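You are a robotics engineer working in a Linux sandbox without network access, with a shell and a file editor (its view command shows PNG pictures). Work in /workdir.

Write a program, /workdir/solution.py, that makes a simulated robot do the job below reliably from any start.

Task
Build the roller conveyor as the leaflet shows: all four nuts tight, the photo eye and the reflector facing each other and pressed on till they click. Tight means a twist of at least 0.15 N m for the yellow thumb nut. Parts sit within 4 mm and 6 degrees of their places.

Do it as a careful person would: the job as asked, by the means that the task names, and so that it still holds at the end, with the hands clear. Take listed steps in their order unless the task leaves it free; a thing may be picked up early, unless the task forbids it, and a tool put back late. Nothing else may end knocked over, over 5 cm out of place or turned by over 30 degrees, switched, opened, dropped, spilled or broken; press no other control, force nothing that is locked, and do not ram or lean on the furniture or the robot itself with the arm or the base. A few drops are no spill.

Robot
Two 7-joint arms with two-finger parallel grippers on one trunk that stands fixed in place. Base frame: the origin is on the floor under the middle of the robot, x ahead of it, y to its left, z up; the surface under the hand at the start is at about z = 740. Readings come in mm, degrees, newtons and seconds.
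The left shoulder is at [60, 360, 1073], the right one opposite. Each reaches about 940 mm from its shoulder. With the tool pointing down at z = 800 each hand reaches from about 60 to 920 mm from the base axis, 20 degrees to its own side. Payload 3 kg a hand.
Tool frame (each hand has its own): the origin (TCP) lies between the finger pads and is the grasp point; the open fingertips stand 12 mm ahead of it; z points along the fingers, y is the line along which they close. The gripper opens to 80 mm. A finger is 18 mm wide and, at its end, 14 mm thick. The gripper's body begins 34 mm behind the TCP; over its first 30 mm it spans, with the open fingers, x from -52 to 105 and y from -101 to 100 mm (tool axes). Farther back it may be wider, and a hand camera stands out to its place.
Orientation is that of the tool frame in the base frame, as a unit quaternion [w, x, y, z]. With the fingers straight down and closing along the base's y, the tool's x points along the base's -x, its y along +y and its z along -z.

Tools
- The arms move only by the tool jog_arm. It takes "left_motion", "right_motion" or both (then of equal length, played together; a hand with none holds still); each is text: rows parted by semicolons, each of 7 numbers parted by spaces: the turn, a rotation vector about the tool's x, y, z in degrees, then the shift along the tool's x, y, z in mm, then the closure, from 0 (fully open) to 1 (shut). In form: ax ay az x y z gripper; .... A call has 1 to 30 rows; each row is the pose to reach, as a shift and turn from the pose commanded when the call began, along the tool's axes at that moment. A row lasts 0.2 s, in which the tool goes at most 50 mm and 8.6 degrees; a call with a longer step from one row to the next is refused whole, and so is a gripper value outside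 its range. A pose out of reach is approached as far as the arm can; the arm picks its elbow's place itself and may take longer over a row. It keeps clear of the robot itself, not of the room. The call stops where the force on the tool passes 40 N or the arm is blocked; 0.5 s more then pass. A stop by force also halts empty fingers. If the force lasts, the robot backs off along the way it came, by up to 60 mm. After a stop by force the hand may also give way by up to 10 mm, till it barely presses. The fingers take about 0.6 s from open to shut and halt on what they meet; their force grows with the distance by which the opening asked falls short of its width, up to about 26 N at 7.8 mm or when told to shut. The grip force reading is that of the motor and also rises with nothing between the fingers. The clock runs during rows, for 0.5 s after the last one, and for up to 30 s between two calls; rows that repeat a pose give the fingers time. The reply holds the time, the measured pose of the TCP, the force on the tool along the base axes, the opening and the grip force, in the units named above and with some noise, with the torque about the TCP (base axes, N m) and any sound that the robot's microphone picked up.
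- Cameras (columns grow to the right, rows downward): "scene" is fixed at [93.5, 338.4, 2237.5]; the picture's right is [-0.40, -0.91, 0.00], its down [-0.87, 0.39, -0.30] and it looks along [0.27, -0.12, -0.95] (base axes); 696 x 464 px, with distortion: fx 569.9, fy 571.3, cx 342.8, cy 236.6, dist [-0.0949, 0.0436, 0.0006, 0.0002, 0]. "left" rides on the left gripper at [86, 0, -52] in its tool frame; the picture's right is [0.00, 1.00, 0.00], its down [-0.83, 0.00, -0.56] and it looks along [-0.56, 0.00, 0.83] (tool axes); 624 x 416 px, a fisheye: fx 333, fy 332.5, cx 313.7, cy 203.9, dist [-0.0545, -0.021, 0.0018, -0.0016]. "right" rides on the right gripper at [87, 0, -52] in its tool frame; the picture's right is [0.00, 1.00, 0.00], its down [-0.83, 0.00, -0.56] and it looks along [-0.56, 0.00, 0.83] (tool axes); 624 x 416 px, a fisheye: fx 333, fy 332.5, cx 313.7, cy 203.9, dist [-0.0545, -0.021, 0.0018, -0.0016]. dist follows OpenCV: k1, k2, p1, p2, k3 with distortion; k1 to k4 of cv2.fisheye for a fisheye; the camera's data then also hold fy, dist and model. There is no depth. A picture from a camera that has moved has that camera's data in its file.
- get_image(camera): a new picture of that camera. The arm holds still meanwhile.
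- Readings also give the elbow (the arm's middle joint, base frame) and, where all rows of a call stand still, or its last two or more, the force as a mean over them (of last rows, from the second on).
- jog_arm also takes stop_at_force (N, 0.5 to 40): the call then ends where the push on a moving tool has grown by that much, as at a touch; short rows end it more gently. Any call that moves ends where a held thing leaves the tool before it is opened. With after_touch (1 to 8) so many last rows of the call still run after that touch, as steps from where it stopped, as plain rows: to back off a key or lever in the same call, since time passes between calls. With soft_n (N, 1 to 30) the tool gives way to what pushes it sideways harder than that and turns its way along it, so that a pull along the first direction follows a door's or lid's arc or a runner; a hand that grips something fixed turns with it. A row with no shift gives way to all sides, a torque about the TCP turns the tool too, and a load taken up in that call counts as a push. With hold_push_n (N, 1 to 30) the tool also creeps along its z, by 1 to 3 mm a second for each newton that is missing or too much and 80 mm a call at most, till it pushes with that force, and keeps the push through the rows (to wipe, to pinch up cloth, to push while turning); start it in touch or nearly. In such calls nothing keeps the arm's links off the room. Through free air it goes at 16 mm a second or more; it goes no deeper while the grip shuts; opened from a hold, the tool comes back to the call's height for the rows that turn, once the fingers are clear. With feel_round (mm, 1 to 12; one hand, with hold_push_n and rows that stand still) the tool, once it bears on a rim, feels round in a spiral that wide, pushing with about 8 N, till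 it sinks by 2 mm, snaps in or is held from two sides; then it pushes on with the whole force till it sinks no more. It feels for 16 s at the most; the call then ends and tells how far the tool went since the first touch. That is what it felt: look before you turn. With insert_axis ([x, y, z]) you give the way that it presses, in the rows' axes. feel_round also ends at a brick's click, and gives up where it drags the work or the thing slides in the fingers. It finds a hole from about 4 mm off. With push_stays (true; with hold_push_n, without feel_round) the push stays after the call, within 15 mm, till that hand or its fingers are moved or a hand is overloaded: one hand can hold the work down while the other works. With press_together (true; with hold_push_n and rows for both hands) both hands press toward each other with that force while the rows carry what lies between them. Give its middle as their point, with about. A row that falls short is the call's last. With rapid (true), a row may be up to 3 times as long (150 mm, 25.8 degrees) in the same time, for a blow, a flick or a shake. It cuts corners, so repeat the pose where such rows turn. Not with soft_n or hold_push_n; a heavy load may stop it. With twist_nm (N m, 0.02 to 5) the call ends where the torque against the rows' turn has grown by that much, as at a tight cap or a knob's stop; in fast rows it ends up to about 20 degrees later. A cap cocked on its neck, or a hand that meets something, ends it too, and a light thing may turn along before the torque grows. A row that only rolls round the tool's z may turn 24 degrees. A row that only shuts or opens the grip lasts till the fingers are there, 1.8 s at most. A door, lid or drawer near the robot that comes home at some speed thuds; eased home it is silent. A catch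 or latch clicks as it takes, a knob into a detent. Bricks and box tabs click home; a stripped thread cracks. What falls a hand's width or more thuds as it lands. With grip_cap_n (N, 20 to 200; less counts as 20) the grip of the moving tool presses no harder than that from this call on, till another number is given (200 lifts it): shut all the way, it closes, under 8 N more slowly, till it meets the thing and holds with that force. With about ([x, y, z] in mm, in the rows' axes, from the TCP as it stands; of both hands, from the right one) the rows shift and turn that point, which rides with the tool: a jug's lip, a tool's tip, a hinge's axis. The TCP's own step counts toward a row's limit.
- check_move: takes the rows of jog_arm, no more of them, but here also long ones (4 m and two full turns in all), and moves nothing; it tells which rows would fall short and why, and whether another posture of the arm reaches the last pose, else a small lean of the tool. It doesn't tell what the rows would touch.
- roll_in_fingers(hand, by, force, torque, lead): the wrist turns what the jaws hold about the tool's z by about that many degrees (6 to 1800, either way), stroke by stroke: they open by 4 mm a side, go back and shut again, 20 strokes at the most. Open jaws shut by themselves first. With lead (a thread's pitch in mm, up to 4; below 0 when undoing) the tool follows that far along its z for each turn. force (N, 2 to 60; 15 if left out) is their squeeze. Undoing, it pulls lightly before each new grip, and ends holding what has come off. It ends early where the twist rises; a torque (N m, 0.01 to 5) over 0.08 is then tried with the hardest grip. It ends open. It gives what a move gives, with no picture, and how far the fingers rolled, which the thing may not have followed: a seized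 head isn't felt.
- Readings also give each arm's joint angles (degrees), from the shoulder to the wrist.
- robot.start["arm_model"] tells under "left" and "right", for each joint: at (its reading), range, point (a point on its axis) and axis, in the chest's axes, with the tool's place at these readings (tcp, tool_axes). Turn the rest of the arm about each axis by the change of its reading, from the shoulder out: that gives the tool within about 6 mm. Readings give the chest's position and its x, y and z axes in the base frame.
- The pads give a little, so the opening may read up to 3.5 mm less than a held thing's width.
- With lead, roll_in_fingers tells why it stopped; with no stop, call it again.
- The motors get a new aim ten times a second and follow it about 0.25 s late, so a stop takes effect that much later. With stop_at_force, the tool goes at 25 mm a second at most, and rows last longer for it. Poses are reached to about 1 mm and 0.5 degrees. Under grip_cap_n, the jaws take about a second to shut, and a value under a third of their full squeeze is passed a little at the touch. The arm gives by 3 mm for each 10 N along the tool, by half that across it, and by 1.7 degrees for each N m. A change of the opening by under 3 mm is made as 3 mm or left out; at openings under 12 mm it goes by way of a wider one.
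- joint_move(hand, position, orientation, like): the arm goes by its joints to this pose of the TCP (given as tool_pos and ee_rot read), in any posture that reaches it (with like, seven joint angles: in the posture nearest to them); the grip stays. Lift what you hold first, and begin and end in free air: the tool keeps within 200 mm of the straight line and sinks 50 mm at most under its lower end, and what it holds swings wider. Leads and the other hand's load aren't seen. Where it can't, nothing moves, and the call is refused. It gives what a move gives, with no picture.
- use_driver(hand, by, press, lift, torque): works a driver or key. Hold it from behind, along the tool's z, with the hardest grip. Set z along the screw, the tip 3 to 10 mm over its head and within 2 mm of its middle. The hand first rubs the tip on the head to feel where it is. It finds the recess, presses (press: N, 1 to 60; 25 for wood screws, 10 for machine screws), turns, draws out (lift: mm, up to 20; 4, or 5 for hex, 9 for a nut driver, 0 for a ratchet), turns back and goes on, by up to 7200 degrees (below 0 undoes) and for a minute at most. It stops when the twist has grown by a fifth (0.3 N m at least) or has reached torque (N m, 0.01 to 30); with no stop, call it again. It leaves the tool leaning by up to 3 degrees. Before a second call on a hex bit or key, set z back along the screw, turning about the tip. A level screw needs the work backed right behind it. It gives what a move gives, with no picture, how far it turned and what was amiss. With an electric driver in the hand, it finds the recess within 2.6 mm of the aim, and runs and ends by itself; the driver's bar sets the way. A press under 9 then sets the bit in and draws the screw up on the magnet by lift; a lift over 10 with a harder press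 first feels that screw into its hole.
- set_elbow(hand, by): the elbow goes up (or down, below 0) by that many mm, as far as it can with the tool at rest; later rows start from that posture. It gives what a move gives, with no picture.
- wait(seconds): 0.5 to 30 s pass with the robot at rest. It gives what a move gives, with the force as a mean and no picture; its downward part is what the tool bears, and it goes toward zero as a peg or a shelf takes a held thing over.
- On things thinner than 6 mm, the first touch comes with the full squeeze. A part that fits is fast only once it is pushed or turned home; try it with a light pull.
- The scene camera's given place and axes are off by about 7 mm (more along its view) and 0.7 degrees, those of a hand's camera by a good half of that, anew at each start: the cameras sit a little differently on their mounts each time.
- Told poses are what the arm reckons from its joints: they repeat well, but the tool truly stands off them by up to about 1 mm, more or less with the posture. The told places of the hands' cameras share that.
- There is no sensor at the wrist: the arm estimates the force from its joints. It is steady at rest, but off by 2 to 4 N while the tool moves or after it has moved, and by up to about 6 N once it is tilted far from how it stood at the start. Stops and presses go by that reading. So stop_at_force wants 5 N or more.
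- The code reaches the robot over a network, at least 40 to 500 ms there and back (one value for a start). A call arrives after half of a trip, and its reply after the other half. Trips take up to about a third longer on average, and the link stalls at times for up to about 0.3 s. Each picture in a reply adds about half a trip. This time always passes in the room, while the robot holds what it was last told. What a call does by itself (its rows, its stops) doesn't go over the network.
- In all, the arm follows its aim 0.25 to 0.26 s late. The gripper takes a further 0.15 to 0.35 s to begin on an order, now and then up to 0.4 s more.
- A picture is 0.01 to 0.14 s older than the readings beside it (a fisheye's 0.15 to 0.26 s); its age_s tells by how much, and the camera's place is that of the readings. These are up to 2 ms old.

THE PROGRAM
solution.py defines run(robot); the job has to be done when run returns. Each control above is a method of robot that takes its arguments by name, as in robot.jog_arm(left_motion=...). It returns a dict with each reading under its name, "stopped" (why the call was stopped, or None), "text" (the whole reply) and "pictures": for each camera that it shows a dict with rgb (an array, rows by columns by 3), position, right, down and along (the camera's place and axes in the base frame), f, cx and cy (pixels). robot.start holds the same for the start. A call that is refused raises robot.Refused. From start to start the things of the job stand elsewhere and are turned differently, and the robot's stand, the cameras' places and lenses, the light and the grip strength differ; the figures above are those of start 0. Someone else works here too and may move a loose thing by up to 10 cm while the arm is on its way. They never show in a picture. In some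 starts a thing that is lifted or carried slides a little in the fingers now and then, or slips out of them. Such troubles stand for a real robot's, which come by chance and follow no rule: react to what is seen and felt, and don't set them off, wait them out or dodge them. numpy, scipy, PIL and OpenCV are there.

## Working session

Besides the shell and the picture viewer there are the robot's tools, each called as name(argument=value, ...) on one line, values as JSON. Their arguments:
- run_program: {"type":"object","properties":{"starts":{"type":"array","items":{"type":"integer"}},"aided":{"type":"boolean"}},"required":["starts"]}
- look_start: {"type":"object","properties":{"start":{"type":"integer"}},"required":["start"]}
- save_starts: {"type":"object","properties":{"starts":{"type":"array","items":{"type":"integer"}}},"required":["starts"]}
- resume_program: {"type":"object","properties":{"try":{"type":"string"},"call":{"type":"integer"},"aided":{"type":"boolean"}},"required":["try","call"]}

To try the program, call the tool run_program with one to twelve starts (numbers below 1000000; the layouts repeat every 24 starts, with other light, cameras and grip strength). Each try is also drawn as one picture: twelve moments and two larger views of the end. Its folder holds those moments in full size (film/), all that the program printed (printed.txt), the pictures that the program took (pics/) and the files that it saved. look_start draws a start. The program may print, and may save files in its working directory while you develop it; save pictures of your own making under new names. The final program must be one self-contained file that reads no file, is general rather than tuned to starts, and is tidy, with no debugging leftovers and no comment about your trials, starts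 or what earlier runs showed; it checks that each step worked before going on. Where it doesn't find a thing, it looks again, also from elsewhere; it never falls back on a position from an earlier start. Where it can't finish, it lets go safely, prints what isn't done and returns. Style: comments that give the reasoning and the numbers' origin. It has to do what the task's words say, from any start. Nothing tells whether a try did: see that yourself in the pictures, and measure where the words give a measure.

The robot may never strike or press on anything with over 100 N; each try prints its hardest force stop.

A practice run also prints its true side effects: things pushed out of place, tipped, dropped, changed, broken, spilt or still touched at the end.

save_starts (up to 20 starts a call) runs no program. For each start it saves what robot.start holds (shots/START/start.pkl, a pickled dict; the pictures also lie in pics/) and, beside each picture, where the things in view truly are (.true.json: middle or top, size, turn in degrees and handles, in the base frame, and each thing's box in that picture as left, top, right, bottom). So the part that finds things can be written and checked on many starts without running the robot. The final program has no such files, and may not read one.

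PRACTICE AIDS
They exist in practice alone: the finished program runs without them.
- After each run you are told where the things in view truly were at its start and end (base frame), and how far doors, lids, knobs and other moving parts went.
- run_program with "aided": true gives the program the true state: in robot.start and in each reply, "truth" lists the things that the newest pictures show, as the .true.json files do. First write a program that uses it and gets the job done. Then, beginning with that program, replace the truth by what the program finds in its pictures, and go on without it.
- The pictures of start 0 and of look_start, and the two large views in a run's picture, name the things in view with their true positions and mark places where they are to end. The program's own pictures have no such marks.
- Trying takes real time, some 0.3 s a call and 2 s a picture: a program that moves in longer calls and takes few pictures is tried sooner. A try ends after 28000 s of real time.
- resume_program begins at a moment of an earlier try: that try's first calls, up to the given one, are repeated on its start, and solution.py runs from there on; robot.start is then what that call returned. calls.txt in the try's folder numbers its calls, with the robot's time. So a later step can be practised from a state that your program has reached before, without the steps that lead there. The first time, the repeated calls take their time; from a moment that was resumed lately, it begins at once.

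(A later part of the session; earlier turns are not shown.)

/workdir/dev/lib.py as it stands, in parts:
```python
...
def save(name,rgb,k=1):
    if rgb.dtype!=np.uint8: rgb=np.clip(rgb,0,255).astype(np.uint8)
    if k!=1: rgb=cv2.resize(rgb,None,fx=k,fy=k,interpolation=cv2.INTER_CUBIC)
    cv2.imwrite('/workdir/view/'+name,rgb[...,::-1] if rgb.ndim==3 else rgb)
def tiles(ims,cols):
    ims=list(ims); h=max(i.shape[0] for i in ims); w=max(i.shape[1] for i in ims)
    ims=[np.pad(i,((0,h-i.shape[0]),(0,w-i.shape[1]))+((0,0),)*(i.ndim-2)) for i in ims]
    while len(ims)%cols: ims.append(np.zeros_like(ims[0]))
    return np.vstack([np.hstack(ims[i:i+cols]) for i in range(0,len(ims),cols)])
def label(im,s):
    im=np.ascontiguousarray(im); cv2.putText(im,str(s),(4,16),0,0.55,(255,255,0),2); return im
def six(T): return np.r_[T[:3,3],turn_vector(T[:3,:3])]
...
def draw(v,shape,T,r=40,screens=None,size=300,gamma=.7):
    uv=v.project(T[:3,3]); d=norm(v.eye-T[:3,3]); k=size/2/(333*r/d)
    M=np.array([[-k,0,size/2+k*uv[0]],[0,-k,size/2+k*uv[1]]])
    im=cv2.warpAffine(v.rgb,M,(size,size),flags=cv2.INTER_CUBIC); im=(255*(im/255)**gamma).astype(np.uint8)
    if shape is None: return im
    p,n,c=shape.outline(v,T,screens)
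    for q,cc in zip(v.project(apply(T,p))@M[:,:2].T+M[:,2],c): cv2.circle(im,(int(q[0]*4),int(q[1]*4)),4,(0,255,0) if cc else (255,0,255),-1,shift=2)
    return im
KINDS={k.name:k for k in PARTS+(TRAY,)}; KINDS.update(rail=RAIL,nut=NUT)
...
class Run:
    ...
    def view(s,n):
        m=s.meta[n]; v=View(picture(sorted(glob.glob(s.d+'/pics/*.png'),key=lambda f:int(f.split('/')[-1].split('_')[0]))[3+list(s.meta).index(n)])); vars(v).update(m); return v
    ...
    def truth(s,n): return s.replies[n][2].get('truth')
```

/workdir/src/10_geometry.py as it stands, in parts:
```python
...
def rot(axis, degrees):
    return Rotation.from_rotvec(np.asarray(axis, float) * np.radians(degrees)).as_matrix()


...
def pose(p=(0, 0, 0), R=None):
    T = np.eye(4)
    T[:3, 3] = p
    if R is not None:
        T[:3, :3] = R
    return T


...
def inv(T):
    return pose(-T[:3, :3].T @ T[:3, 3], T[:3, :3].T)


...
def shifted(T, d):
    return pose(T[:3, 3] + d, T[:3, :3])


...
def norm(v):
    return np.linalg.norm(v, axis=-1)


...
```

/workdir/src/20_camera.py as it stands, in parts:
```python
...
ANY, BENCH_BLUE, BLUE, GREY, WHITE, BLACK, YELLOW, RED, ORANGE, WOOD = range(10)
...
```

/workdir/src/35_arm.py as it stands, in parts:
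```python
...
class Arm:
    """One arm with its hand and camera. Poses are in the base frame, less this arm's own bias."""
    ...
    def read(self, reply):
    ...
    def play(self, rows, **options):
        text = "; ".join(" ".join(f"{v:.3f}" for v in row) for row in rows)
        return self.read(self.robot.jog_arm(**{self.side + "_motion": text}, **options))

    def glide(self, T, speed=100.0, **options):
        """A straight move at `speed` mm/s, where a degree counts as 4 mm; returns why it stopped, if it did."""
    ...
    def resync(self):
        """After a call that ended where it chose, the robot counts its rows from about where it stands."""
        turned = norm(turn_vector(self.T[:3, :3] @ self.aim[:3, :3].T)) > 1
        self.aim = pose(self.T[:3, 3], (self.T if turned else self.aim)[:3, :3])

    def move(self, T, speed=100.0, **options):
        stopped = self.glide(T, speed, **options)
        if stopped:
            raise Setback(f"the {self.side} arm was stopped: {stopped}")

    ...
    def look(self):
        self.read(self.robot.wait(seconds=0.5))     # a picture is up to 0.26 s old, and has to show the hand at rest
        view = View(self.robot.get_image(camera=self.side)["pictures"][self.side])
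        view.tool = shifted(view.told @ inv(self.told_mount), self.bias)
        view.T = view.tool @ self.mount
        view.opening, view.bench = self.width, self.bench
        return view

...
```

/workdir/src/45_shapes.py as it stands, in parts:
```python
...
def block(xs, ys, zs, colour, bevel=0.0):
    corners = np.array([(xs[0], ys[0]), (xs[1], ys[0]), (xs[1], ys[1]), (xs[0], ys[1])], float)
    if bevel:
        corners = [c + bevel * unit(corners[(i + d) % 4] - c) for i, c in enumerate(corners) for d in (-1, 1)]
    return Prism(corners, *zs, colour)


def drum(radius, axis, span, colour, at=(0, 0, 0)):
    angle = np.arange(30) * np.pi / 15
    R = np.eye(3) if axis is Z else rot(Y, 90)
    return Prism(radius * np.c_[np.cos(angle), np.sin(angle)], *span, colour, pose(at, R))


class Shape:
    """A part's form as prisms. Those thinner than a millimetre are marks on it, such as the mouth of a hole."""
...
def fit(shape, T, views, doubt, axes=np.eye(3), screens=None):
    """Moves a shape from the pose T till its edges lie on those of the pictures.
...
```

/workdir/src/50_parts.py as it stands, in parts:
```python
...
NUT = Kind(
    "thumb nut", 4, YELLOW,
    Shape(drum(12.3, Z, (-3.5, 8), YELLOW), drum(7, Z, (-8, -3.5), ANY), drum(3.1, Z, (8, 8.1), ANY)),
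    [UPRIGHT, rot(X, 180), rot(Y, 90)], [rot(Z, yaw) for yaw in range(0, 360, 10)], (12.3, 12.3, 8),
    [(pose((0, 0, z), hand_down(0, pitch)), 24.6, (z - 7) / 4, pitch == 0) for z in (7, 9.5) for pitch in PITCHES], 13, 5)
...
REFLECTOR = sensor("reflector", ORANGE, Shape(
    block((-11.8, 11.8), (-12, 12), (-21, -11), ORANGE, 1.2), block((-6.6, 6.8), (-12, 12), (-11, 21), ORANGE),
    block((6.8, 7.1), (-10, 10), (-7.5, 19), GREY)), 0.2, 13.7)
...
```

View /workdir/view/a.png

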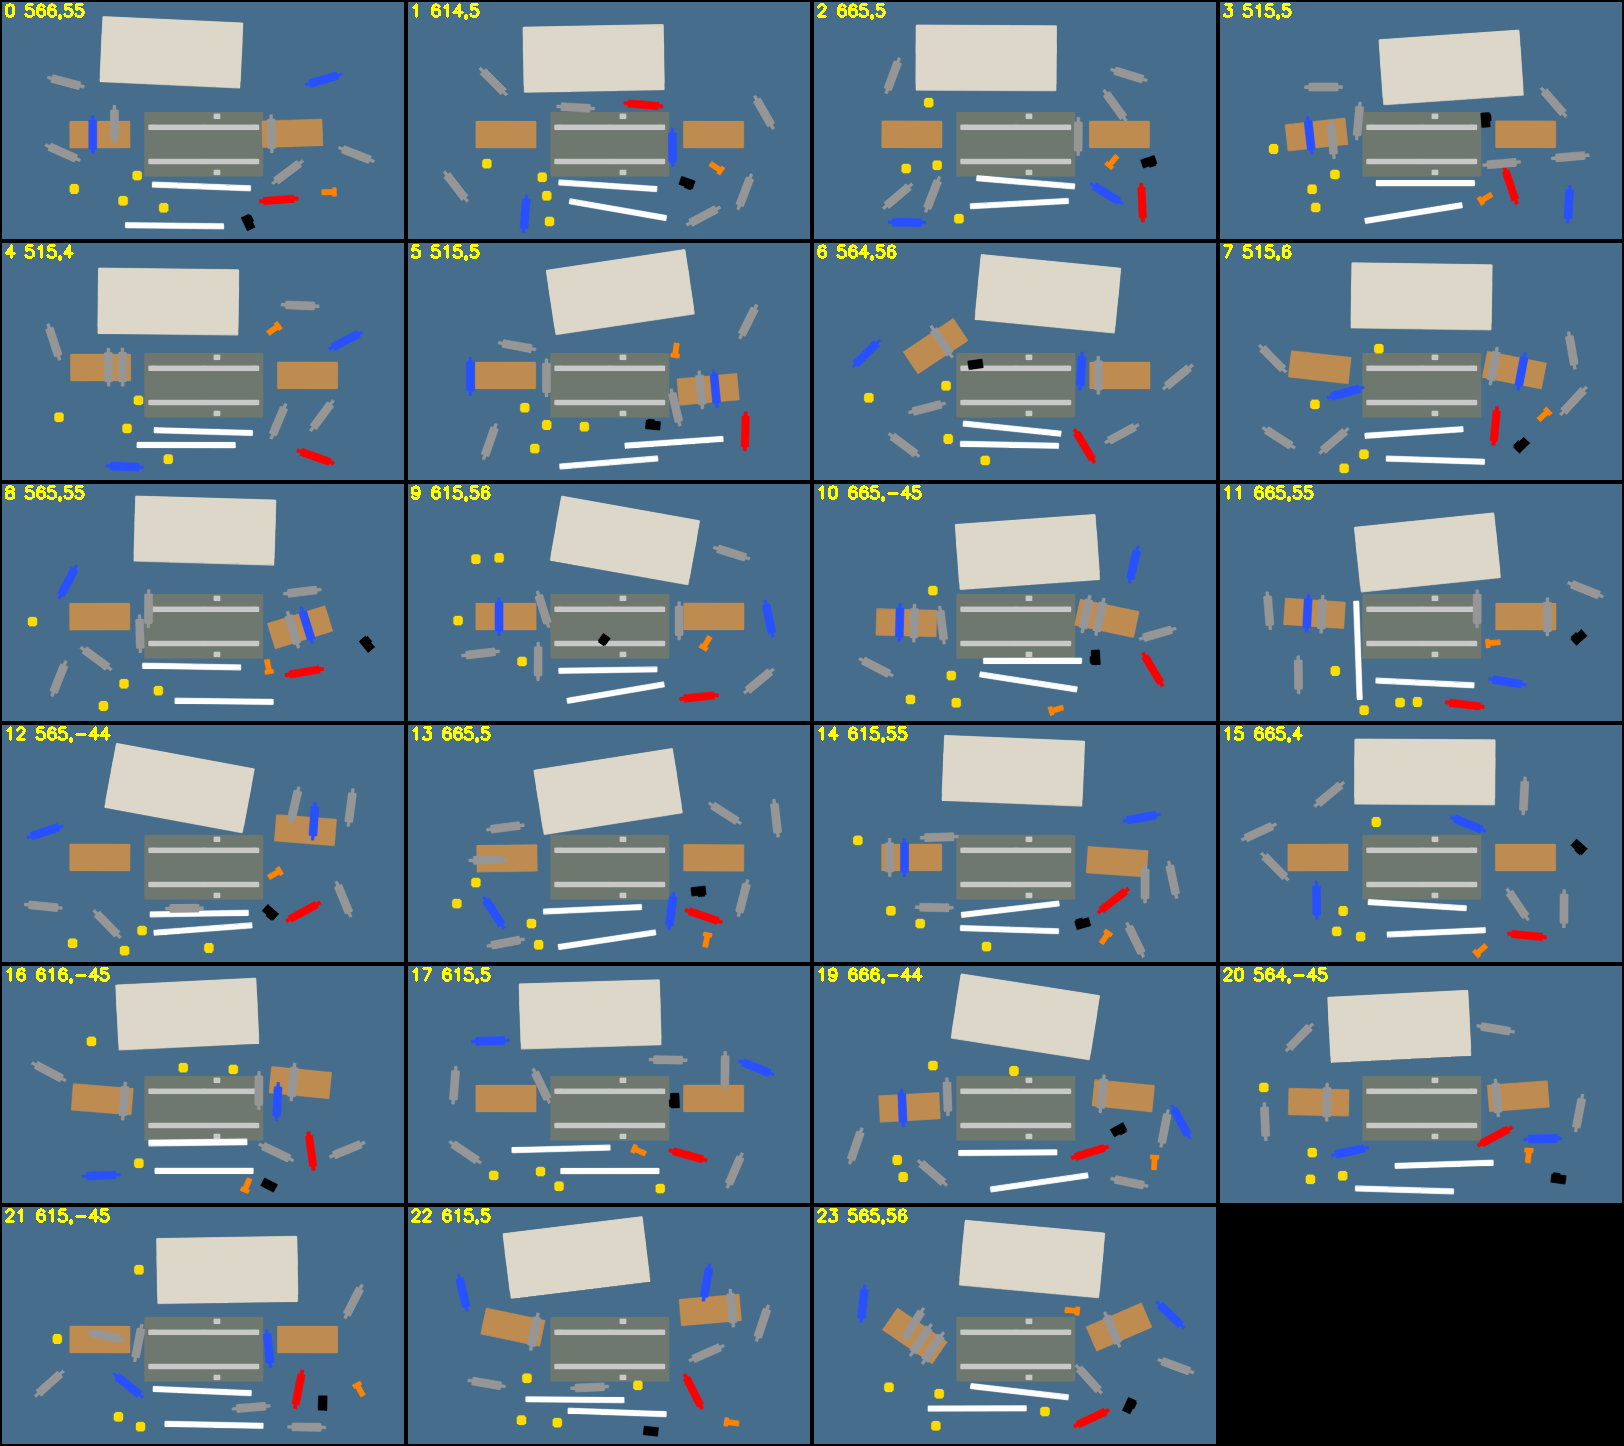

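View /workdir/start0/pics/000_scene.png

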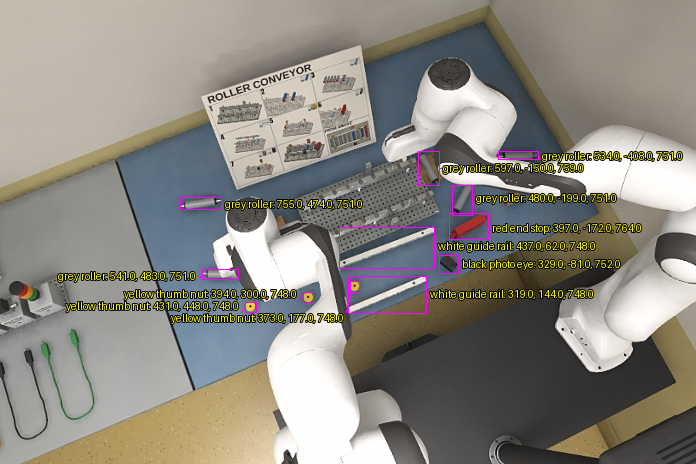

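```bash
cd /workdir; grep -v -e found -e "no free way" -e "541,483" runs/021_start0/log.txt | cut -c1-200 | tail -n +32; for r in runs/01[0-8]_start0; do echo $r $(wc -l < $r/calls.txt) $(grep -c roll_in $r/calls.txt) $(grep -l feel_round $r/*.py $r/calls.txt 2>/dev/null); done
```

```text
not done grey roller
not done grey roller
not done grey roller
[301 458s] PICK right guide rail (320,144,748) -> (618,72,818) lean 0 cost 0.3 cpu 80
[324 522s]   load [-0.4  0.2  0.1] [ 0.  -0.2  0. ]
[332 534s]   insert True [-0.2  0.4 -0.4] F [-1.3 -1.1  5.8] 
[337 539s]   seat guide rail [ 0.1 -0.2 -0.7] [-0.3 -0.   0.3] 0.94
[337 539s] PUSH right guide rail (436,62,748) [-53.    2.3   0. ] lean 14 cost 2.5 cpu 83
[356 568s] PICK left guide rail (388,64,746) -> (514,72,818) lean 0 cost 0.2 cpu 84
[362 578s]   refit thumb nut (374,177,748) [-2.9  0.2  0. ] 0.0
[379 598s]   load [-0.4  0.1 -0.2] [0.  0.1 0.1]
[387 610s]   insert True [ 0.4 -0.3 -1. ] F [-1.9  1.   2.2] 
[392 615s]   seat guide rail [ 0.5  0.6 -0.8] [ 0.2  0.1 -0.1] 0.87
[392 615s] PICK right thumb nut (395,301,748) -> (618,186,834) lean 0 cost 0.0 cpu 86
[419 654s]   load [-0.3  0.2 -0. ] [ 0.   0.2 -0. ]
[427 664s]   insert False [1.1 0.6 7.8] F [1.2 0.  1.4] stop
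[430 667s]   load [-0.2  0.1  0.1] [-0.   0.2  0. ]
[438 677s]   insert True [-0.6  0.2  5.7] F [-1.4  1.1  1. ] stop
[441 848s]   ! roll_in_fingers the twist at the wrist rose to the torque asked for
[441 848s]   tight [-0.7  0.4 -0.2]
[446 854s]   seat thumb nut [-0.2 -0.6 -0.5] [-0. -0.  0.] 0.96
[446 854s] PICK right thumb nut (371,178,748) -> (617,-42,834) lean 0 cost 0.0 cpu 88
[467 881s]   load [-0.5  0.1 -0.1] [ 0.   0.1 -0. ]
[475 890s]   insert True [-0.7 -0.8  6.1] F [1.1 0.6 0.7] stop
[478 1050s]   ! roll_in_fingers the twist at the wrist rose to the torque asked for
[478 1050s]   tight [-0.6 -0.1  0.6]
[483 1055s]   seat thumb nut [-0.4 -0.3 -0.7] [-0.1  0.1  0. ] 0.97
[483 1055s] PICK left thumb nut (471,256,748) -> (514,186,834) lean 0 cost 0.2 cpu 89
[506 1085s]   load [-2.7  0.1  1.6] [ 0.  -0.3 -0. ]
[514 1095s]   insert True [0.1 0.1 6.1] F [-0.4  0.4  0.7] stop
[515 1117s]   ! roll_in_fingers the grip shut on nothing
[515 1117s]   tight [0.1 0.9 3.7]
[520 1122s]   seat thumb nut [ 0.   1.3 -1. ] [-0.2 -0.2  0. ] 0.00
[520 1122s] PICK left thumb nut (431,448,748) -> (513,-42,834) lean 0 cost 0.4 cpu 91
[541 1150s]   load [-2.5  0.2  2.7] [ 0.   0.1 -0. ]
[549 1160s]   insert True [-0.2 -0.3  5. ] F [-1.8 -0.8 -3.6] stop
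[552 1330s]   ! roll_in_fingers the twist at the wrist rose to the torque asked for
[552 1330s]   tight [-2.3  0.4  2.8]
[557 1336s]   seat thumb nut [ 0.3 -0.1 -0.7] [-0.1 -0.2  0. ] 0.98
[557 1336s] PICK left end stop (398,-172,764) -> (565,-95,812) lean 0 cost 0.2 cpu 92
[561 1343s]   refit grey roller (481,-199,750) [ 1.   1.3 -0. ] 0.2
[573 1360s]   load [-0.5  0.2 -0.2] [ 0.  -0.1  0. ]
[581 1371s]   insert True [ 0.2 -0.5 -1.1] F [-0.5 -0.8  4.9] 
[586 1377s]   seat end stop [ 0.  -0.3 -1.5] [ 0.   0.2 -0.1] 0.98
[586 1377s] PICK right reflector (421,-324,752) -> (650,15,837) lean 45 cost 4.6 cpu 93
[607 1410s]   load [-2.1  0.2  2. ] [ 0.  -0.2  0. ]
[617 1424s]   insert False [0.2 1.  0. ] F [-4.9  0.3 17.4] 
[620 1427s]   load [-0.1  0.1  0. ] [-0.  -0.1  0. ]
[629 1440s]   ! jog_arm  heard: snap
[629 1440s]   insert True [-0.2  1.5 -1. ] F [-3.9  2.2 23.1] 
[634 1446s]   frame not registered
[634 1446s]   seat reflector [-0.3  0.3 -1.4] [-0.3  0.2  0.8] 0.94
[634 1446s] PICK right photo eye (330,-79,752) -> (480,15,837) lean 45 cost 5.6 cpu 95
[659 1482s]   load [-1.   0.2  1.7] [-0.   1.7  0. ]
[668 1494s]   ! jog_arm  heard: snap
[668 1494s]   insert True [ 0.4  0.3 -1.1] F [-4.4 -2.6 28.9] 
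[673 1500s]   frame not registered
[673 1500s]   seat photo eye [ 0.   0.2 -1.6] [0.9 0.1 0.4] 0.96
[675 1506s] end cpu 96
runs/010_start0 46 0
runs/011_start0 74 0
runs/012_start0 108 0
runs/013_start0 97 2
runs/014_start0 99 3
runs/015_start0 189 3
runs/016_start0 59 0
runs/017_start0 12 0
runs/018_start0 71 0
```

View /workdir/view/leaf.png

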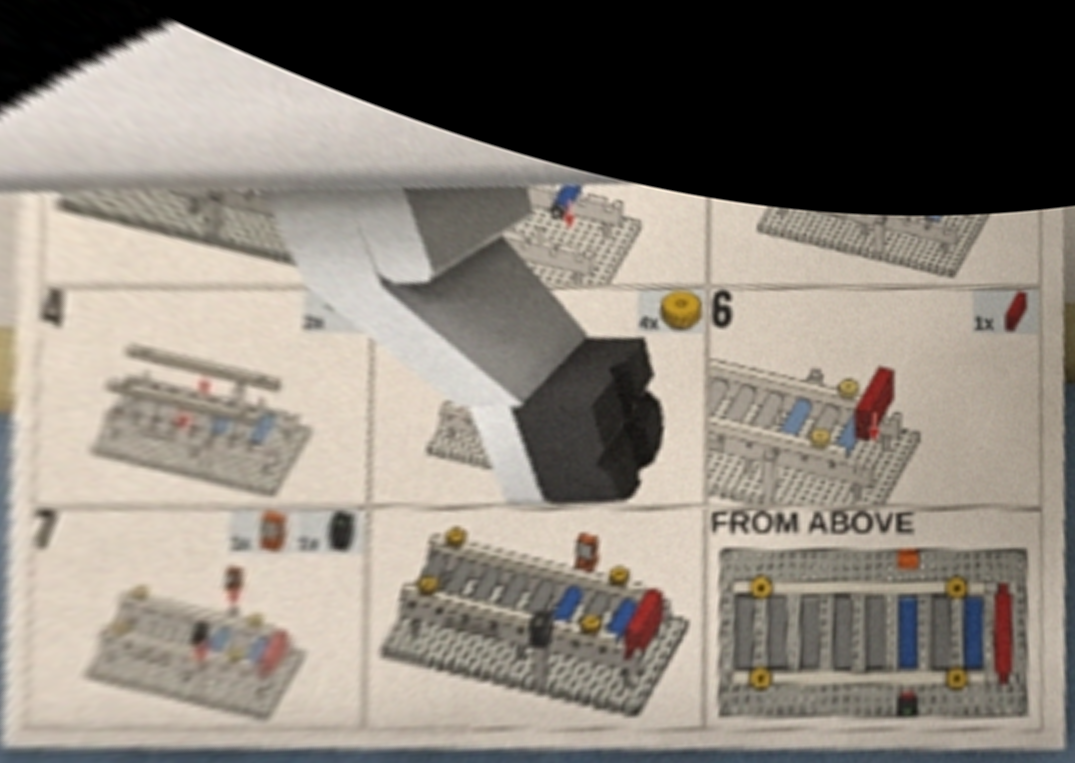

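```bash
cd /workdir; tail -22 runs/014_start0/calls.txt | cut -c1-200; tail -30 runs/014_start0/printed.txt | cut -c1-250; tail -40 runs/014_start0/solution.py; sed -n 412,442p runs/021_start0/calls.txt | cut -c1-160
```

```text
78 120.6 s jog_arm
79 122.1 s jog_arm
80 122.4 s get_image
81 125.1 s jog_arm
82 127.5 s joint_move
83 129.0 s jog_arm
84 129.2 s get_image
85 130.5 s jog_arm
86 131.5 s jog_arm
87 132.4 s jog_arm
88 133.4 s jog_arm
89 134.3 s jog_arm
90 135.3 s jog_arm
91 136.3 s jog_arm
92 138.2 s jog_arm
93 138.4 s get_image
94 202.7 s roll_in_fingers
95 203.0 s get_image
96 264.6 s roll_in_fingers
97 264.8 s get_image
98 308.3 s roll_in_fingers
99 308.6 s get_image
unreach [319.66 181.99 865.  ]
down [319.52 181.79 754.64] F [-0.5  0.6  0.2] M [-0.03  0.02  0.03] w 34.3 g 0.1 t 89.1 |  | 
shut [319.62 181.89 754.74] F [-0.6  0.4  0. ] M [-0.02  0.02  0.  ] w 13.6 g 26.4 t 90.6 |  | 
  reg 106 [-0.07  0.13 -0.29  0.09  0.11  0.03]
over [52.38 55.85 99.53] F [-0.2  1.4 -2.2] M [-0.01 -0.06  0.23] w 13.6 g 26.0 t 105.5 |  | 
[  0.85   0.38 -27.03  -0.19   0.15   0.03]
in [52.32 55.31 73.43] F [ 0.9 -0.2 -0.8] M [0.09 0.16 0.17] w 13.6 g 25.8 t 108.1 | stopped in row 6 (left hand): the force on the tool changed by as much as was asked; the commanded pose now li | 
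[ 0.31  0.32 -0.93 -0.19 -0.01  0.03]
rel [52.42 55.31 73.43] F [0.2 0.  0.5] M [-0.03  0.    0.12] w 25.5 g 0.0 t 110.0 |  | 
down [373.12 176.69 754.14] F [-1.2  1.8  0.6] M [-0.15 -0.12  0.17] w 44.5 g 0.0 t 120.6 |  | 
shut [373.02 176.69 754.14] F [-1.4  1.8  0.4] M [-0.13 -0.14  0.16] w 24.1 g 25.9 t 122.1 |  | 
  reg 132 [-0.21  0.36 -0.74  0.01 -0.04  0.05]
over [ 51.48 131.06 107.8 ] F [-0.9 -0.1 -1. ] M [ 0.14 -0.09  0.04] w 24.1 g 25.2 t 136.3 |  | 
in [ 51.87 130.66  95.6 ] F [ 1.3 -3.  -2.9] M [ 0.02 -0.22  0.07] w 24.1 g 26.3 t 138.2 | stopped in row 6 (left hand): the force on the tool changed by as much as was asked; the commanded pose now li | 
roll [ 51.77 130.26  92.5 ] F [-1.4  0.2 -0.6] M [ 0.04 -0.13  0.07] w 38.1 g 0.1 t 202.7 |  | fingers rolled: 1140.0 strokes: 7
roll [ 51.66 130.86  89.9 ] F [-0.7  0.4 -1.5] M [-0.04  0.02  0.05] w 38.1 g 0.2 t 264.6 |  | fingers rolled: 900.0 strokes: 6
roll [ 51.86 130.66  89.2 ] F [-0.5  0.5 -2.1] M [ 0.06 -0.2   0.27] w 37.7 g 0.0 t 308.3 | the twist at the wrist rose to the torque asked for | fingers rolled: 234.0 strokes: 5
the twist at the wrist rose to the torque asked for
exec(open('/workdir/dev/base.py').read())
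def run(robot):
    L,R,P=arms(robot,0,'/workdir/dev/state0.pkl')
    R.move(shifted(R.aim,100*Z)); park(R)
    a=L
    F=pose((319,144,748),rot(Z,-91))
    G=F@pose((-38,0,7),hand_down(0))
    pick(a,G,34)
    def place(Q): return Q@pose((52,17,57.5+8),rot(Z,-90))@inv(F)@G
    S=place(P); go(a,shifted(S,80*Z)); a.move(shifted(S,27*Z)); Q,v=local(a,P); S=place(Q)
    a.settle(shifted(S,27*Z),lean=.15); tell(a,'over',Q); print(six(inv(S)@a.T)); a.look()
    a.glide(shifted(a.aim,-29*Z),25,stop_at_force=6); tell(a,'in',Q); print(six(inv(S)@a.T)); a.look()
    a.fingers(26); tell(a,'rel',Q); a.move(shifted(a.aim,90*Z)); a.look()
    # nut
    G=pose((373,177,748+6),hand_down(0))
    pick(a,G,45)
    def place(Q): return Q@pose((52,131,73.5+14),hand_down(0))
    S=place(P); go(a,shifted(S,80*Z)); a.move(shifted(S,20*Z)); Q,v=local(a,P); S=place(Q)
    a.settle(shifted(S,20*Z)); tell(a,'over',Q)
    a.glide(shifted(a.aim,-21*Z),15,stop_at_force=5); tell(a,'in',Q); a.look()
    for i in range(4):
        a.read(robot.roll_in_fingers(hand='left',by=1800,force=15,torque=0.25,lead=1.0)); a.resync(); tell(a,'roll',Q); a.look()
        if a.reply['stopped']: print(a.reply['stopped']); break
412 644.2 s jog_arm
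413 645.4 s jog_arm
414 646.8 s jog_arm
415 648.5 s jog_arm
416 651.1 s joint_move
417 652.6 s jog_arm
418 653.9 s wait
419 654.1 s get_image
420 656.3 s jog_arm
421 657.3 s jog_arm
422 658.2 s jog_arm
423 659.2 s jog_arm
424 660.1 s jog_arm
425 661.1 s jog_arm
426 662.0 s jog_arm
427 663.9 s jog_arm
428 665.7 s jog_arm
429 666.9 s wait
430 667.2 s get_image
431 669.4 s jog_arm
432 670.3 s jog_arm
433 671.3 s jog_arm
434 672.2 s jog_arm
435 673.2 s jog_arm
436 674.2 s jog_arm
437 675.1 s jog_arm
438 677.0 s jog_arm
439 740.6 s roll_in_fingers
440 802.2 s roll_in_fingers
441 848.5 s roll_in_fingers
442 850.1 s jog_arm
```

```bash
cd /workdir; cat > solution.py <<'EOF'
exec(open('/workdir/dev/lib.py').read())
def run(robot):
    st=start(0); st.update({k:v for k,v in robot.start.items() if k not in('pictures','arm_model')})
    class R: 
        start=st; Refused=robot.Refused
        def __getattr__(s,n): return getattr(robot,n)
    a=Arm(R(),'left'); a.closure=1.0; a.resync(); O=shifted(a.T,(0.4,0,0)); z0=O[2,3]-18.6
    def tell(s): print(s,(a.T-O)[:2,3],'h %.1f'%(a.T[2,3]-z0),'F',a.force,a.width,(a.reply['stopped'] or '')[:230],[l for l in a.reply['text'].split('\n') if l.split(':')[0] not in a.reply and not l.startswith('left') and not l.startswith('right')][:4],flush=True)
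    def over(dx): a.move(shifted(O,(dx,0,-9)),40)
    for dx in (0,1,1.5,2,3,-1,-1.5,-2,-3):
        over(dx); a.glide(shifted(a.aim,-8*Z),10,stop_at_force=5); tell('touch %.1f'%dx); a.move(shifted(a.aim,5*Z),40)
    for dx in (2.5,-3,0):
        over(dx); t=a.reply['t']; a.play([np.r_[np.zeros(6),1]]*2,hold_push_n=8,feel_round=4); a.resync(); tell('feel %.1f (%.0fs)'%(dx,a.reply['t']-t)); a.move(shifted(a.aim,5*Z),40)
    over(0); a.glide(shifted(a.aim,-8*Z),10,stop_at_force=5); tell('touch'); 
    a.glide(shifted(a.aim,4*Z),8,stop_at_force=6); tell('pull before turn')
    a.glide(shifted(a.aim,-8*Z),10,stop_at_force=5); tell('touch'); print(a.q)
    s=1 if a.q[6]<45 else 1
    a.play([np.r_[0,0,10*k,0,0,0,1] for k in range(1,10)],hold_push_n=4); a.aim=a.aim@pose(R=rot(Z,90)); a.resync(); tell('turned'); print(a.q)
    a.glide(shifted(a.aim,4*Z),8,stop_at_force=6); tell('pull after turn')
    a.look()
EOF
```

```text
(no output)
```

resume_program(try="014_start0", call=91)

```text
start 0: the program ran to its end; ended at 213 s after 44 calls; force stops 0; side effects: roll nut3 is still touched; picture: runs/022_start0/film.png
truly, at the start (base frame, mm): grey roller middle [755.0, 474.0, 751.0], turned 166.0 degrees; grey roller middle [534.0, -408.0, 751.0], turned 159.0 degrees; grey roller middle [626.0, 326.0, 759.0], turned -90.0 degrees; grey roller middle [541.0, 483.0, 751.0], turned -25.0 degrees; grey roller middle [597.0, -150.0, 759.0], turned -88.0 degrees; blue roller middle [595.0, 391.0, 759.0], turned -90.0 degrees; grey roller middle [480.0, -199.0, 751.0], turned -143.0 degrees; blue roller middle [761.0, -308.0, 751.0], turned 16.0 degrees; white guide rail middle [319.0, 144.0, 748.0], turned -91.0 degrees; white guide rail middle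 [437.0, 62.0, 748.0], turned -92.0 degrees; red end stop middle [397.0, -172.0, 764.0], turned -176.0 degrees; yellow thumb nut middle [471.0, 257.0, 748.0], turned 10.0 degrees; yellow thumb nut middle [394.0, 300.0, 748.0], turned -38.0 degrees; yellow thumb nut middle [431.0, 448.0, 748.0], turned 47.0 degrees; yellow thumb nut middle [373.0, 177.0, 748.0], turned -38.0 degrees; black photo eye middle [329.0, -81.0, 752.0], turned 20.0 degrees
truly, at the end (base frame, mm): grey roller middle [755.0, 474.0, 751.0], turned 166.0 degrees; grey roller middle [565.0, 167.0, 802.0], turned 90.0 degrees; grey roller middle [626.0, 326.0, 759.0], turned -90.0 degrees; grey roller middle [541.0, 483.0, 751.0], turned -25.0 degrees; grey roller middle [597.0, -150.0, 759.0], turned -88.0 degrees; blue roller middle [595.0, 391.0, 759.0], turned -90.0 degrees; grey roller middle [480.0, -199.0, 751.0], turned -143.0 degrees; blue roller middle [761.0, -308.0, 751.0], turned 16.0 degrees; white guide rail middle [618.0, 73.0, 818.0], turned -90.0 degrees; white guide rail middle [437.0, 62.0, 748.0], turned -92.0 degrees; red end stop middle [397.0, -172.0, 764.0], turned -176.0 degrees; yellow thumb nut middle [471.0, 257.0, 748.0], turned 10.0 degrees; yellow thumb nut middle [394.0, 300.0, 748.0], turned -38.0 degrees; yellow thumb nut middle [431.0, 448.0, 748.0], turned 47.0 degrees; yellow thumb nut middle [617.0, 186.0, 840.0], turned -128.0 degrees; black photo eye middle [329.0, -81.0, 752.0], turned 20.0 degrees
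tool got []
touch 3.0 [ 2.1 -0.4] h 7.4 F [-0.9 -0.1 -1.2] 24.1 stopped in row 3 (left hand): the force on the tool changed by as much as was asked; the commanded pose now lies on the row's line, as far along as the tool got []
touch -1.0 [-0.2  0.6] h 9.6 F [-1.  -0.3 -0.8] 24.1 stopped in row 2 (left hand): the force on the tool changed by as much as was asked; the commanded pose now lies on the row's line, as far along as the tool got []
touch -1.5 [-1.6 -0.3] h 9.5 F [-0.6 -0.3 -0.2] 24.1 stopped in row 3 (left hand): the force on the tool changed by as much as was asked; the commanded pose now lies on the row's line, as far along as the tool got []
touch -2.0 [-1.8 -0.4] h 9.6 F [-1.2  0.1 -1. ] 24.1 stopped in row 2 (left hand): the force on the tool changed by as much as was asked; the commanded pose now lies on the row's line, as far along as the tool got []
touch -3.0 [-3.   0.4] h 9.5 F [-0.2  0.8 -1.2] 24.1 stopped in row 3 (left hand): the force on the tool changed by as much as was asked; the commanded pose now lies on the row's line, as far along as the tool got []
feel 2.5 (12s) [ 2.2 -0.6] h 7.5 F [-0.9  0.4 -0.4] 24.1 stopped in row 2 (left hand): it sank and bears again, or is held from two sides; the commanded pose is now the measured one []
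feel -3.0 (10s) [ 1.6 -0.4] h 8.1 F [-1.   1.4  0.6] 24.1 stopped in row 2 (left hand): it sank and bears again, or is held from two sides; the commanded pose is now the measured one []
feel 0.0 (8s) [ 1.2 -0.6] h 8.6 F [-0.3 -0.4 -1.6] 24.1 stopped in row 2 (left hand): it sank and bears again, or is held from two sides; the commanded pose is now the measured one []
touch [ 0.9 -0.3] h 8.5 F [ 0.1  0.3 -0.9] 24.1 stopped in row 3 (left hand): the force on the tool changed by as much as was asked; the commanded pose now lies on the row's line, as far along as the tool got []
pull before turn [0.  0.1] h 12.5 F [-0.1  0.6 -1.3] 24.1  []
touch [ 0.  -0.1] h 9.3 F [-0.2  0.2 -0.6] 24.1 stopped in row 4 (left hand): the force on the tool changed by as much as was asked; the commanded pose now lies on the row's line, as far along as the tool got []
[ 17.1  25.1   0.2 120.1  -0.4  34.8  16.6]
turned [ 0.2 -0.3] h 8.8 F [-3.3 -1.   3. ] 24.1  []
[  0.6  26.3  16.6 119.9 -13.1  35.4 -64.9]
pull after turn [ 0.2 -0.3] h 8.8 F [-0.5 -0.4 -1.1] 24.1 stopped in row 3 (left hand): the force on the tool changed by as much as was asked; the commanded pose now lies on the row's line, as far along as the tool got []
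```

```bash
cd /workdir; cut -c1-60 runs/022_start0/printed.txt; python - <<'EOF'
exec(open('/workdir/dev/lib.py').read())
R=Run('021_start0')
for n in (438,439,515): print(R.replies[n][2]['text'][:900]); print('--')
EOF
```

```text
touch 0.0 [ 0.7 -0.4] h 6.3 F [ 0.4 -0.2 -0.8] 24.1 stopped 
touch 1.0 [ 1.  -0.5] h 6.7 F [-0.9 -0.1 -0.6] 24.1 stopped 
touch 1.5 [ 1.2 -0.4] h 7.2 F [-0.4 -2.2 -4.6] 24.1 stopped 
touch 2.0 [2.6 1.7] h 9.1 F [-1.1 -0.7  0.1] 24.1 stopped in
touch 3.0 [ 2.1 -0.4] h 7.4 F [-0.9 -0.1 -1.2] 24.1 stopped 
touch -1.0 [-0.2  0.6] h 9.6 F [-1.  -0.3 -0.8] 24.1 stopped
touch -1.5 [-1.6 -0.3] h 9.5 F [-0.6 -0.3 -0.2] 24.1 stopped
touch -2.0 [-1.8 -0.4] h 9.6 F [-1.2  0.1 -1. ] 24.1 stopped
touch -3.0 [-3.   0.4] h 9.5 F [-0.2  0.8 -1.2] 24.1 stopped
feel 2.5 (12s) [ 2.2 -0.6] h 7.5 F [-0.9  0.4 -0.4] 24.1 sto
feel -3.0 (10s) [ 1.6 -0.4] h 8.1 F [-1.   1.4  0.6] 24.1 st
feel 0.0 (8s) [ 1.2 -0.6] h 8.6 F [-0.3 -0.4 -1.6] 24.1 stop
touch [ 0.9 -0.3] h 8.5 F [ 0.1  0.3 -0.9] 24.1 stopped in r
pull before turn [0.  0.1] h 12.5 F [-0.1  0.6 -1.3] 24.1  [
touch [ 0.  -0.1] h 9.3 F [-0.2  0.2 -0.6] 24.1 stopped in r
[ 17.1  25.1   0.2 120.1  -0.4  34.8  16.6]
turned [ 0.2 -0.3] h 8.8 F [-3.3 -1.   3. ] 24.1  []
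[  0.6  26.3  16.6 119.9 -13.1  35.4 -64.9]
pull after turn [ 0.2 -0.3] h 8.8 F [-0.5 -0.4 -1.1] 24.1 st
t: 677.0
left_tool_pos: [379.9, 420.4, 1099.8]
left_ee_rot: [-0.089, 0.002, 0.996, -0.001]
left_ft_force: [-0.9, 0.4, -0.8]
left_moment: [0.02, -0.14, 0.0]
left_width: 27.5
left_grasp_force: 0.0
left_joint angles: [-9.2, -34.9, -0.5, 145.9, -1.8, 79.1, -9.2]
left_elbow: [-52.0, 343.0, 1378.9]
right_tool_pos: [617.6, 185.5, 847.6]
right_ee_rot: [0.002, -0.707, 0.708, 0.001]
right_ft_force: [-1.4, 1.1, 1.0]
right_moment: [-0.25, -0.09, 0.0]
right_width: 24.1
right_grasp_force: 25.9
right_joint angles: [42.9, 59.3, 2.4, 59.1, -2.2, 61.4, -44.7]
right_elbow: [287.1, -143.9, 1164.0]
right joints allow a turn about the tool's z of: [180.0, -180.0]
chest position: [-0.1, 0.0, 1073.1]
chest axes: [[1.0, 0.0, 0.0], [0.0, 1.0, 0.0], [0.0, 0.0, 1.0]]
stopped in row 6 (right hand): the force on the tool changed by as much as was asked; the commanded pose now lies on the row's line, as far along as t
--
t: 740.6
left_tool_pos: [380.0, 420.3, 1099.8]
left_ee_rot: [-0.089, 0.002, 0.996, -0.001]
left_ft_force: [-1.8, 0.4, -0.5]
left_mean force: [-1.83, 0.42, -0.55]
left_moment: [-0.01, -0.28, 0.1]
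left_width: 27.5
left_grasp_force: 0.0
left_joint angles: [-9.2, -34.9, -0.5, 145.9, -1.8, 79.1, -9.2]
left_elbow: [-52.0, 343.0, 1378.9]
right_tool_pos: [617.5, 186.1, 844.9]
right_ee_rot: [0.005, 0.58, 0.815, -0.004]
right_ft_force: [-0.1, 0.5, 0.7]
right_mean force: [-0.04, 0.56, 0.65]
right_moment: [-0.15, 0.05, 0.01]
right_width: 38.1
right_grasp_force: 0.1
right_joint angles: [51.1, 60.9, -11.5, 57.3, 10.5, 63.0, 111.4]
right_elbow: [270.9, -125.0, 1156.1]
chest position: [-0.1, 0.0, 1073.1]
chest axes: [[1.0, 0.0, 0.0], [0.0, 1.0, 0.0], [0.0, 0.0, 1.0]]
fingers rolled: 1060.0
strokes: 7
--
t: 1117.0
left_tool_pos: [512.5, 189.6, 846.4]
left_ee_rot: [0.0, 0.574, 0.819, 0.001]
left_ft_force: [-1.1, 0.7, 0.3]
left_mean force: [-1.13, 0.64, 0.36]
left_moment: [-0.08, -0.08, 0.0]
left_width: 0.0
left_grasp_force: 14.5
left_joint angles: [4.3, 13.7, 15.3, 140.6, -8.4, 26.4, -43.3]
left_elbow: [209.9, 326.9, 1361.1]
right_tool_pos: [380.7, -370.3, 1101.4]
right_ee_rot: [-0.085, -0.001, 0.996, 0.001]
right_ft_force: [-1.2, -0.5, -1.1]
right_mean force: [-1.21, -0.45, -1.13]
right_moment: [-0.08, 0.04, 0.0]
right_width: 51.3
right_grasp_force: 0.0
right_joint angles: [-1.3, -36.0, -0.4, 146.5, -0.4, 79.4, -1.6]
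right_elbow: [-59.1, -358.0, 1377.1]
chest position: [-0.1, 0.0, 1073.1]
chest axes: [[1.0, 0.0, 0.0], [0.0, 1.0, 0.0], [0.0, 0.0, 1.0]]
fingers rolled: 160.0
strokes: 2
stopped: the grip shut on nothing
--
```

```bash
cd /workdir; cat > dev/q.py <<'EOF'
exec(open('/workdir/dev/lib.py').read())
R=Run('021_start0'); ims=[]
for n in (419,467,506,541,607,659):
    v=R.view(n); k=KINDS[v.load]; T=v.tool@v.grip
    ims.append(label(draw(v,None,T,r=24 if k is NUT else 32,size=480),n)); 
    print(n,six(v.grip),[t['centre'] for t in R.truth(n) or [] if norm(np.array(t['centre'])-T[:3,3])<20],T[:3,3])
save('a.png',tiles(ims,3))
EOF
python dev/q.py
```

```text
419 [ -0.06   0.     6.5  179.32 -15.69   0.  ] [[617.0, 187.0, 893.0]] [617.31 185.74 892.18]
467 [  0.32   0.     6.73 179.32 -15.69   0.  ] [[618.0, -40.0, 893.0]] [617.83 -42.05 892.58]
506 [ -0.05   0.     7.23 115.7  137.89   0.  ] [[513.0, 185.0, 892.0]] [513.92 186.33 892.  ]
541 [  0.42   0.     6.68  15.69 179.32   0.  ] [[513.0, -41.0, 891.0]] [514.17 -40.39 891.77]
607 [   3.15   -0.2     9.62 -100.84 -100.84   41.77] [[650.0, 16.0, 898.0]] [650.67  14.82 896.57]
659 [   2.79    2.1     9.64  100.84 -100.84  -41.77] [[483.0, 16.0, 898.0]] [480.61  15.09 897.04]
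```

View /workdir/view/a.png

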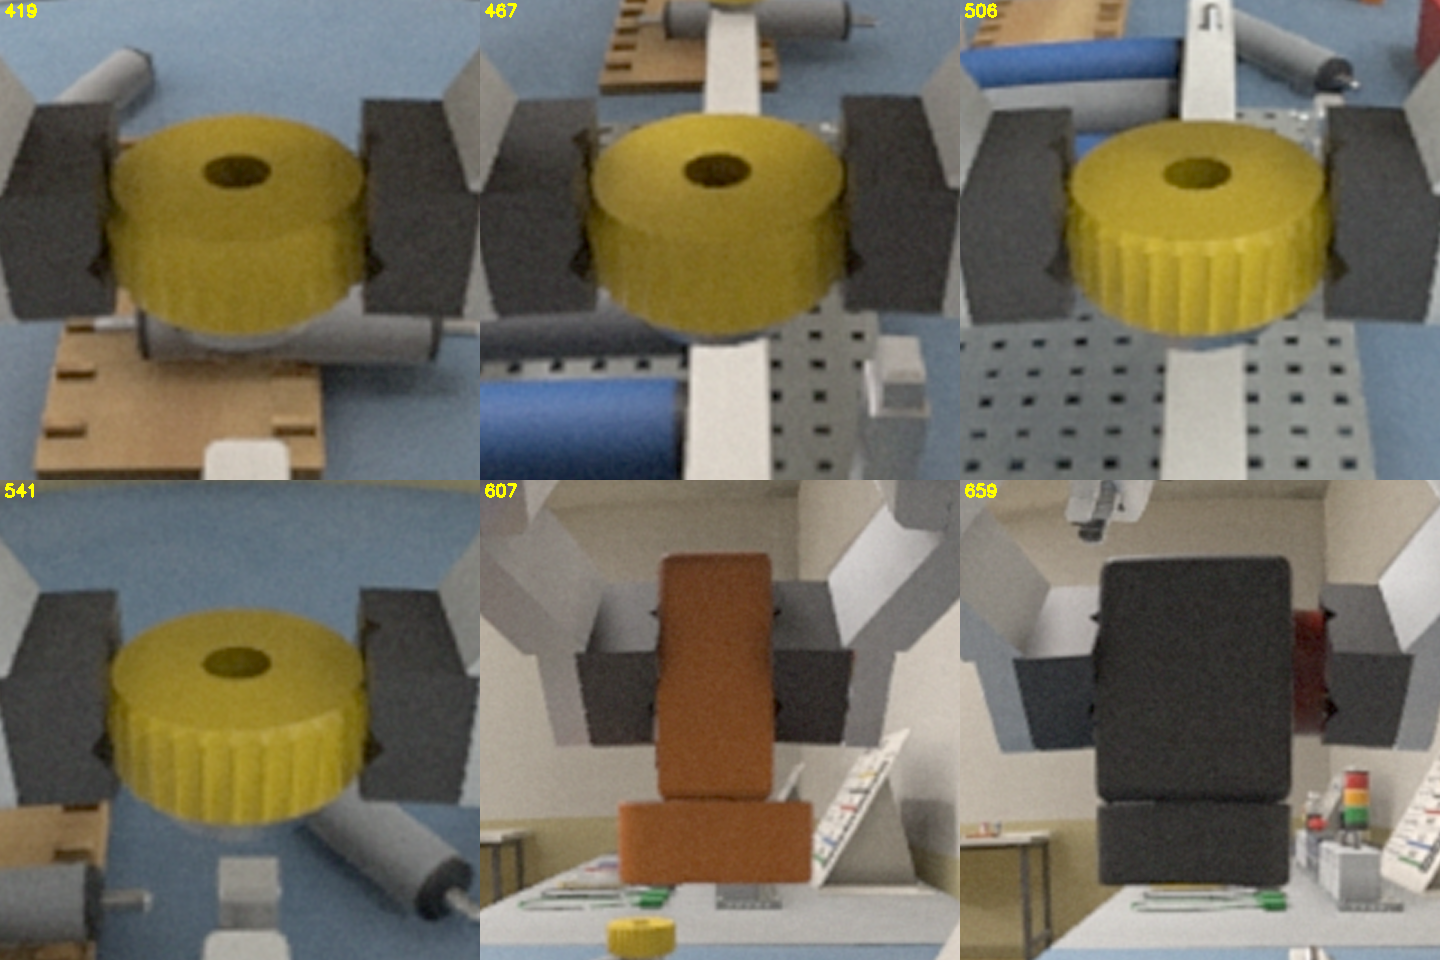

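```bash
cd /workdir; cat > dev/q.py <<'EOF'
exec(open('/workdir/dev/lib.py').read())
R=Run('021_start0'); ims=[]
def nut(r,lo,hi,rc): return Shape(drum(r, Z, (lo, hi), YELLOW), drum(rc, Z, (-8, lo), ANY), drum(3.1, Z, (hi, 8), ANY))
def nut2(r,lo,hi,rc): return Shape(drum(r, Z, (lo, hi), YELLOW), drum(rc, Z, (-8, lo), ANY), drum(3.1, Z, (7.9, 8), ANY))
def refl(a,b,top): return Shape(block((-a, a), (-b, b), (-20.8, -11), ORANGE, 1.2), block((-6.6, 6.8), (-b, b), (-11, top), ORANGE,.8), block((6.8, 7.1), (-10, 10), (-7.5, 19), GREY))
def eye(a,b,top): return Shape(block((-a, a), (-b, b), (-20.8, top), BLACK, 1.2), drum(9, X, (a, 16), RED, (0, 0, 7)))
V={n:R.view(n) for n in (419,467,506,541,607,659)}
def test(shape,ns):
    out=[]
    for n in ns:
        v=V[n]; T=v.tool@v.grip; F,s=fit(shape,T,[v],[5,.4,3.5,.2,.7,.3],v.tool[:3,:3]); d=(inv(v.tool)@F-v.grip)[:3,3]; out.append(np.r_[d[0],d[2],s])
    return np.ravel(out)
for p in ((12.3,-3.5,8,7),(12.3,-3.5,7,8),(12.3,-3,7,8),(12.1,-3,7,8),(12.1,-3,6.5,8),(12,-3,7,9),(12,-2.7,7,9)): print(p,test(nut2(*p),(419,467,506,541)))
for p in ((11.8,12,21),(11.8,11.6,20.5),(11.8,11.6,20)): print(p,test(refl(*p),(607,)),test(eye(*p),(659,)))
for n in V:
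    v=V[n]; k=KINDS[v.load]; sh=nut2(12.1,-3,7,8) if k is NUT else refl(11.8,11.6,20.5) if k is REFLECTOR else eye(11.8,11.6,20.5)
    ims.append(label(draw(v,sh,v.tool@v.grip,r=20 if k is NUT else 30,size=420),n))
save('a.png',tiles(ims,3))
EOF
python dev/q.py
```

```text
(12.3, -3.5, 8, 7) [-2.72  1.35  0.91 -2.51  1.03  0.88 -2.66  1.48  0.94 -2.66  2.64  0.95]
(12.3, -3.5, 7, 8) [ 0.36 -0.71  0.8   0.22 -0.76  0.72  1.6  -1.05  0.8  -1.8   2.01  0.73]
(12.3, -3, 7, 8) [-0.12 -0.41  0.75 -0.23 -0.48  0.74  0.58 -0.45  0.73 -0.74  1.39  0.79]
(12.1, -3, 7, 8) [-0.59 -0.12  0.76 -0.3  -0.43  0.7   0.54 -0.43  0.76  0.05  0.95  0.74]
(12.1, -3, 6.5, 8) [-0.8   0.04  0.72 -0.41 -0.34  0.74  0.33 -0.29  0.76 -0.09  1.05  0.79]
(12, -3, 7, 9) [-0.56 -0.14  0.71 -0.26 -0.45  0.65  0.12 -0.2   0.71  0.15  0.89  0.73]
(12, -2.7, 7, 9) [ 0.05 -0.52  0.7   0.2  -0.74  0.65  0.81 -0.59  0.72  1.12  0.32  0.73]
(11.8, 12, 21) [-0.94  0.82  0.8 ] [-1.52  2.25  0.74]
(11.8, 11.6, 20.5) [-0.84  0.75  0.82] [-0.72  1.24  0.84]
(11.8, 11.6, 20) [-0.21  0.02  0.79] [-0.52  0.68  0.87]
```

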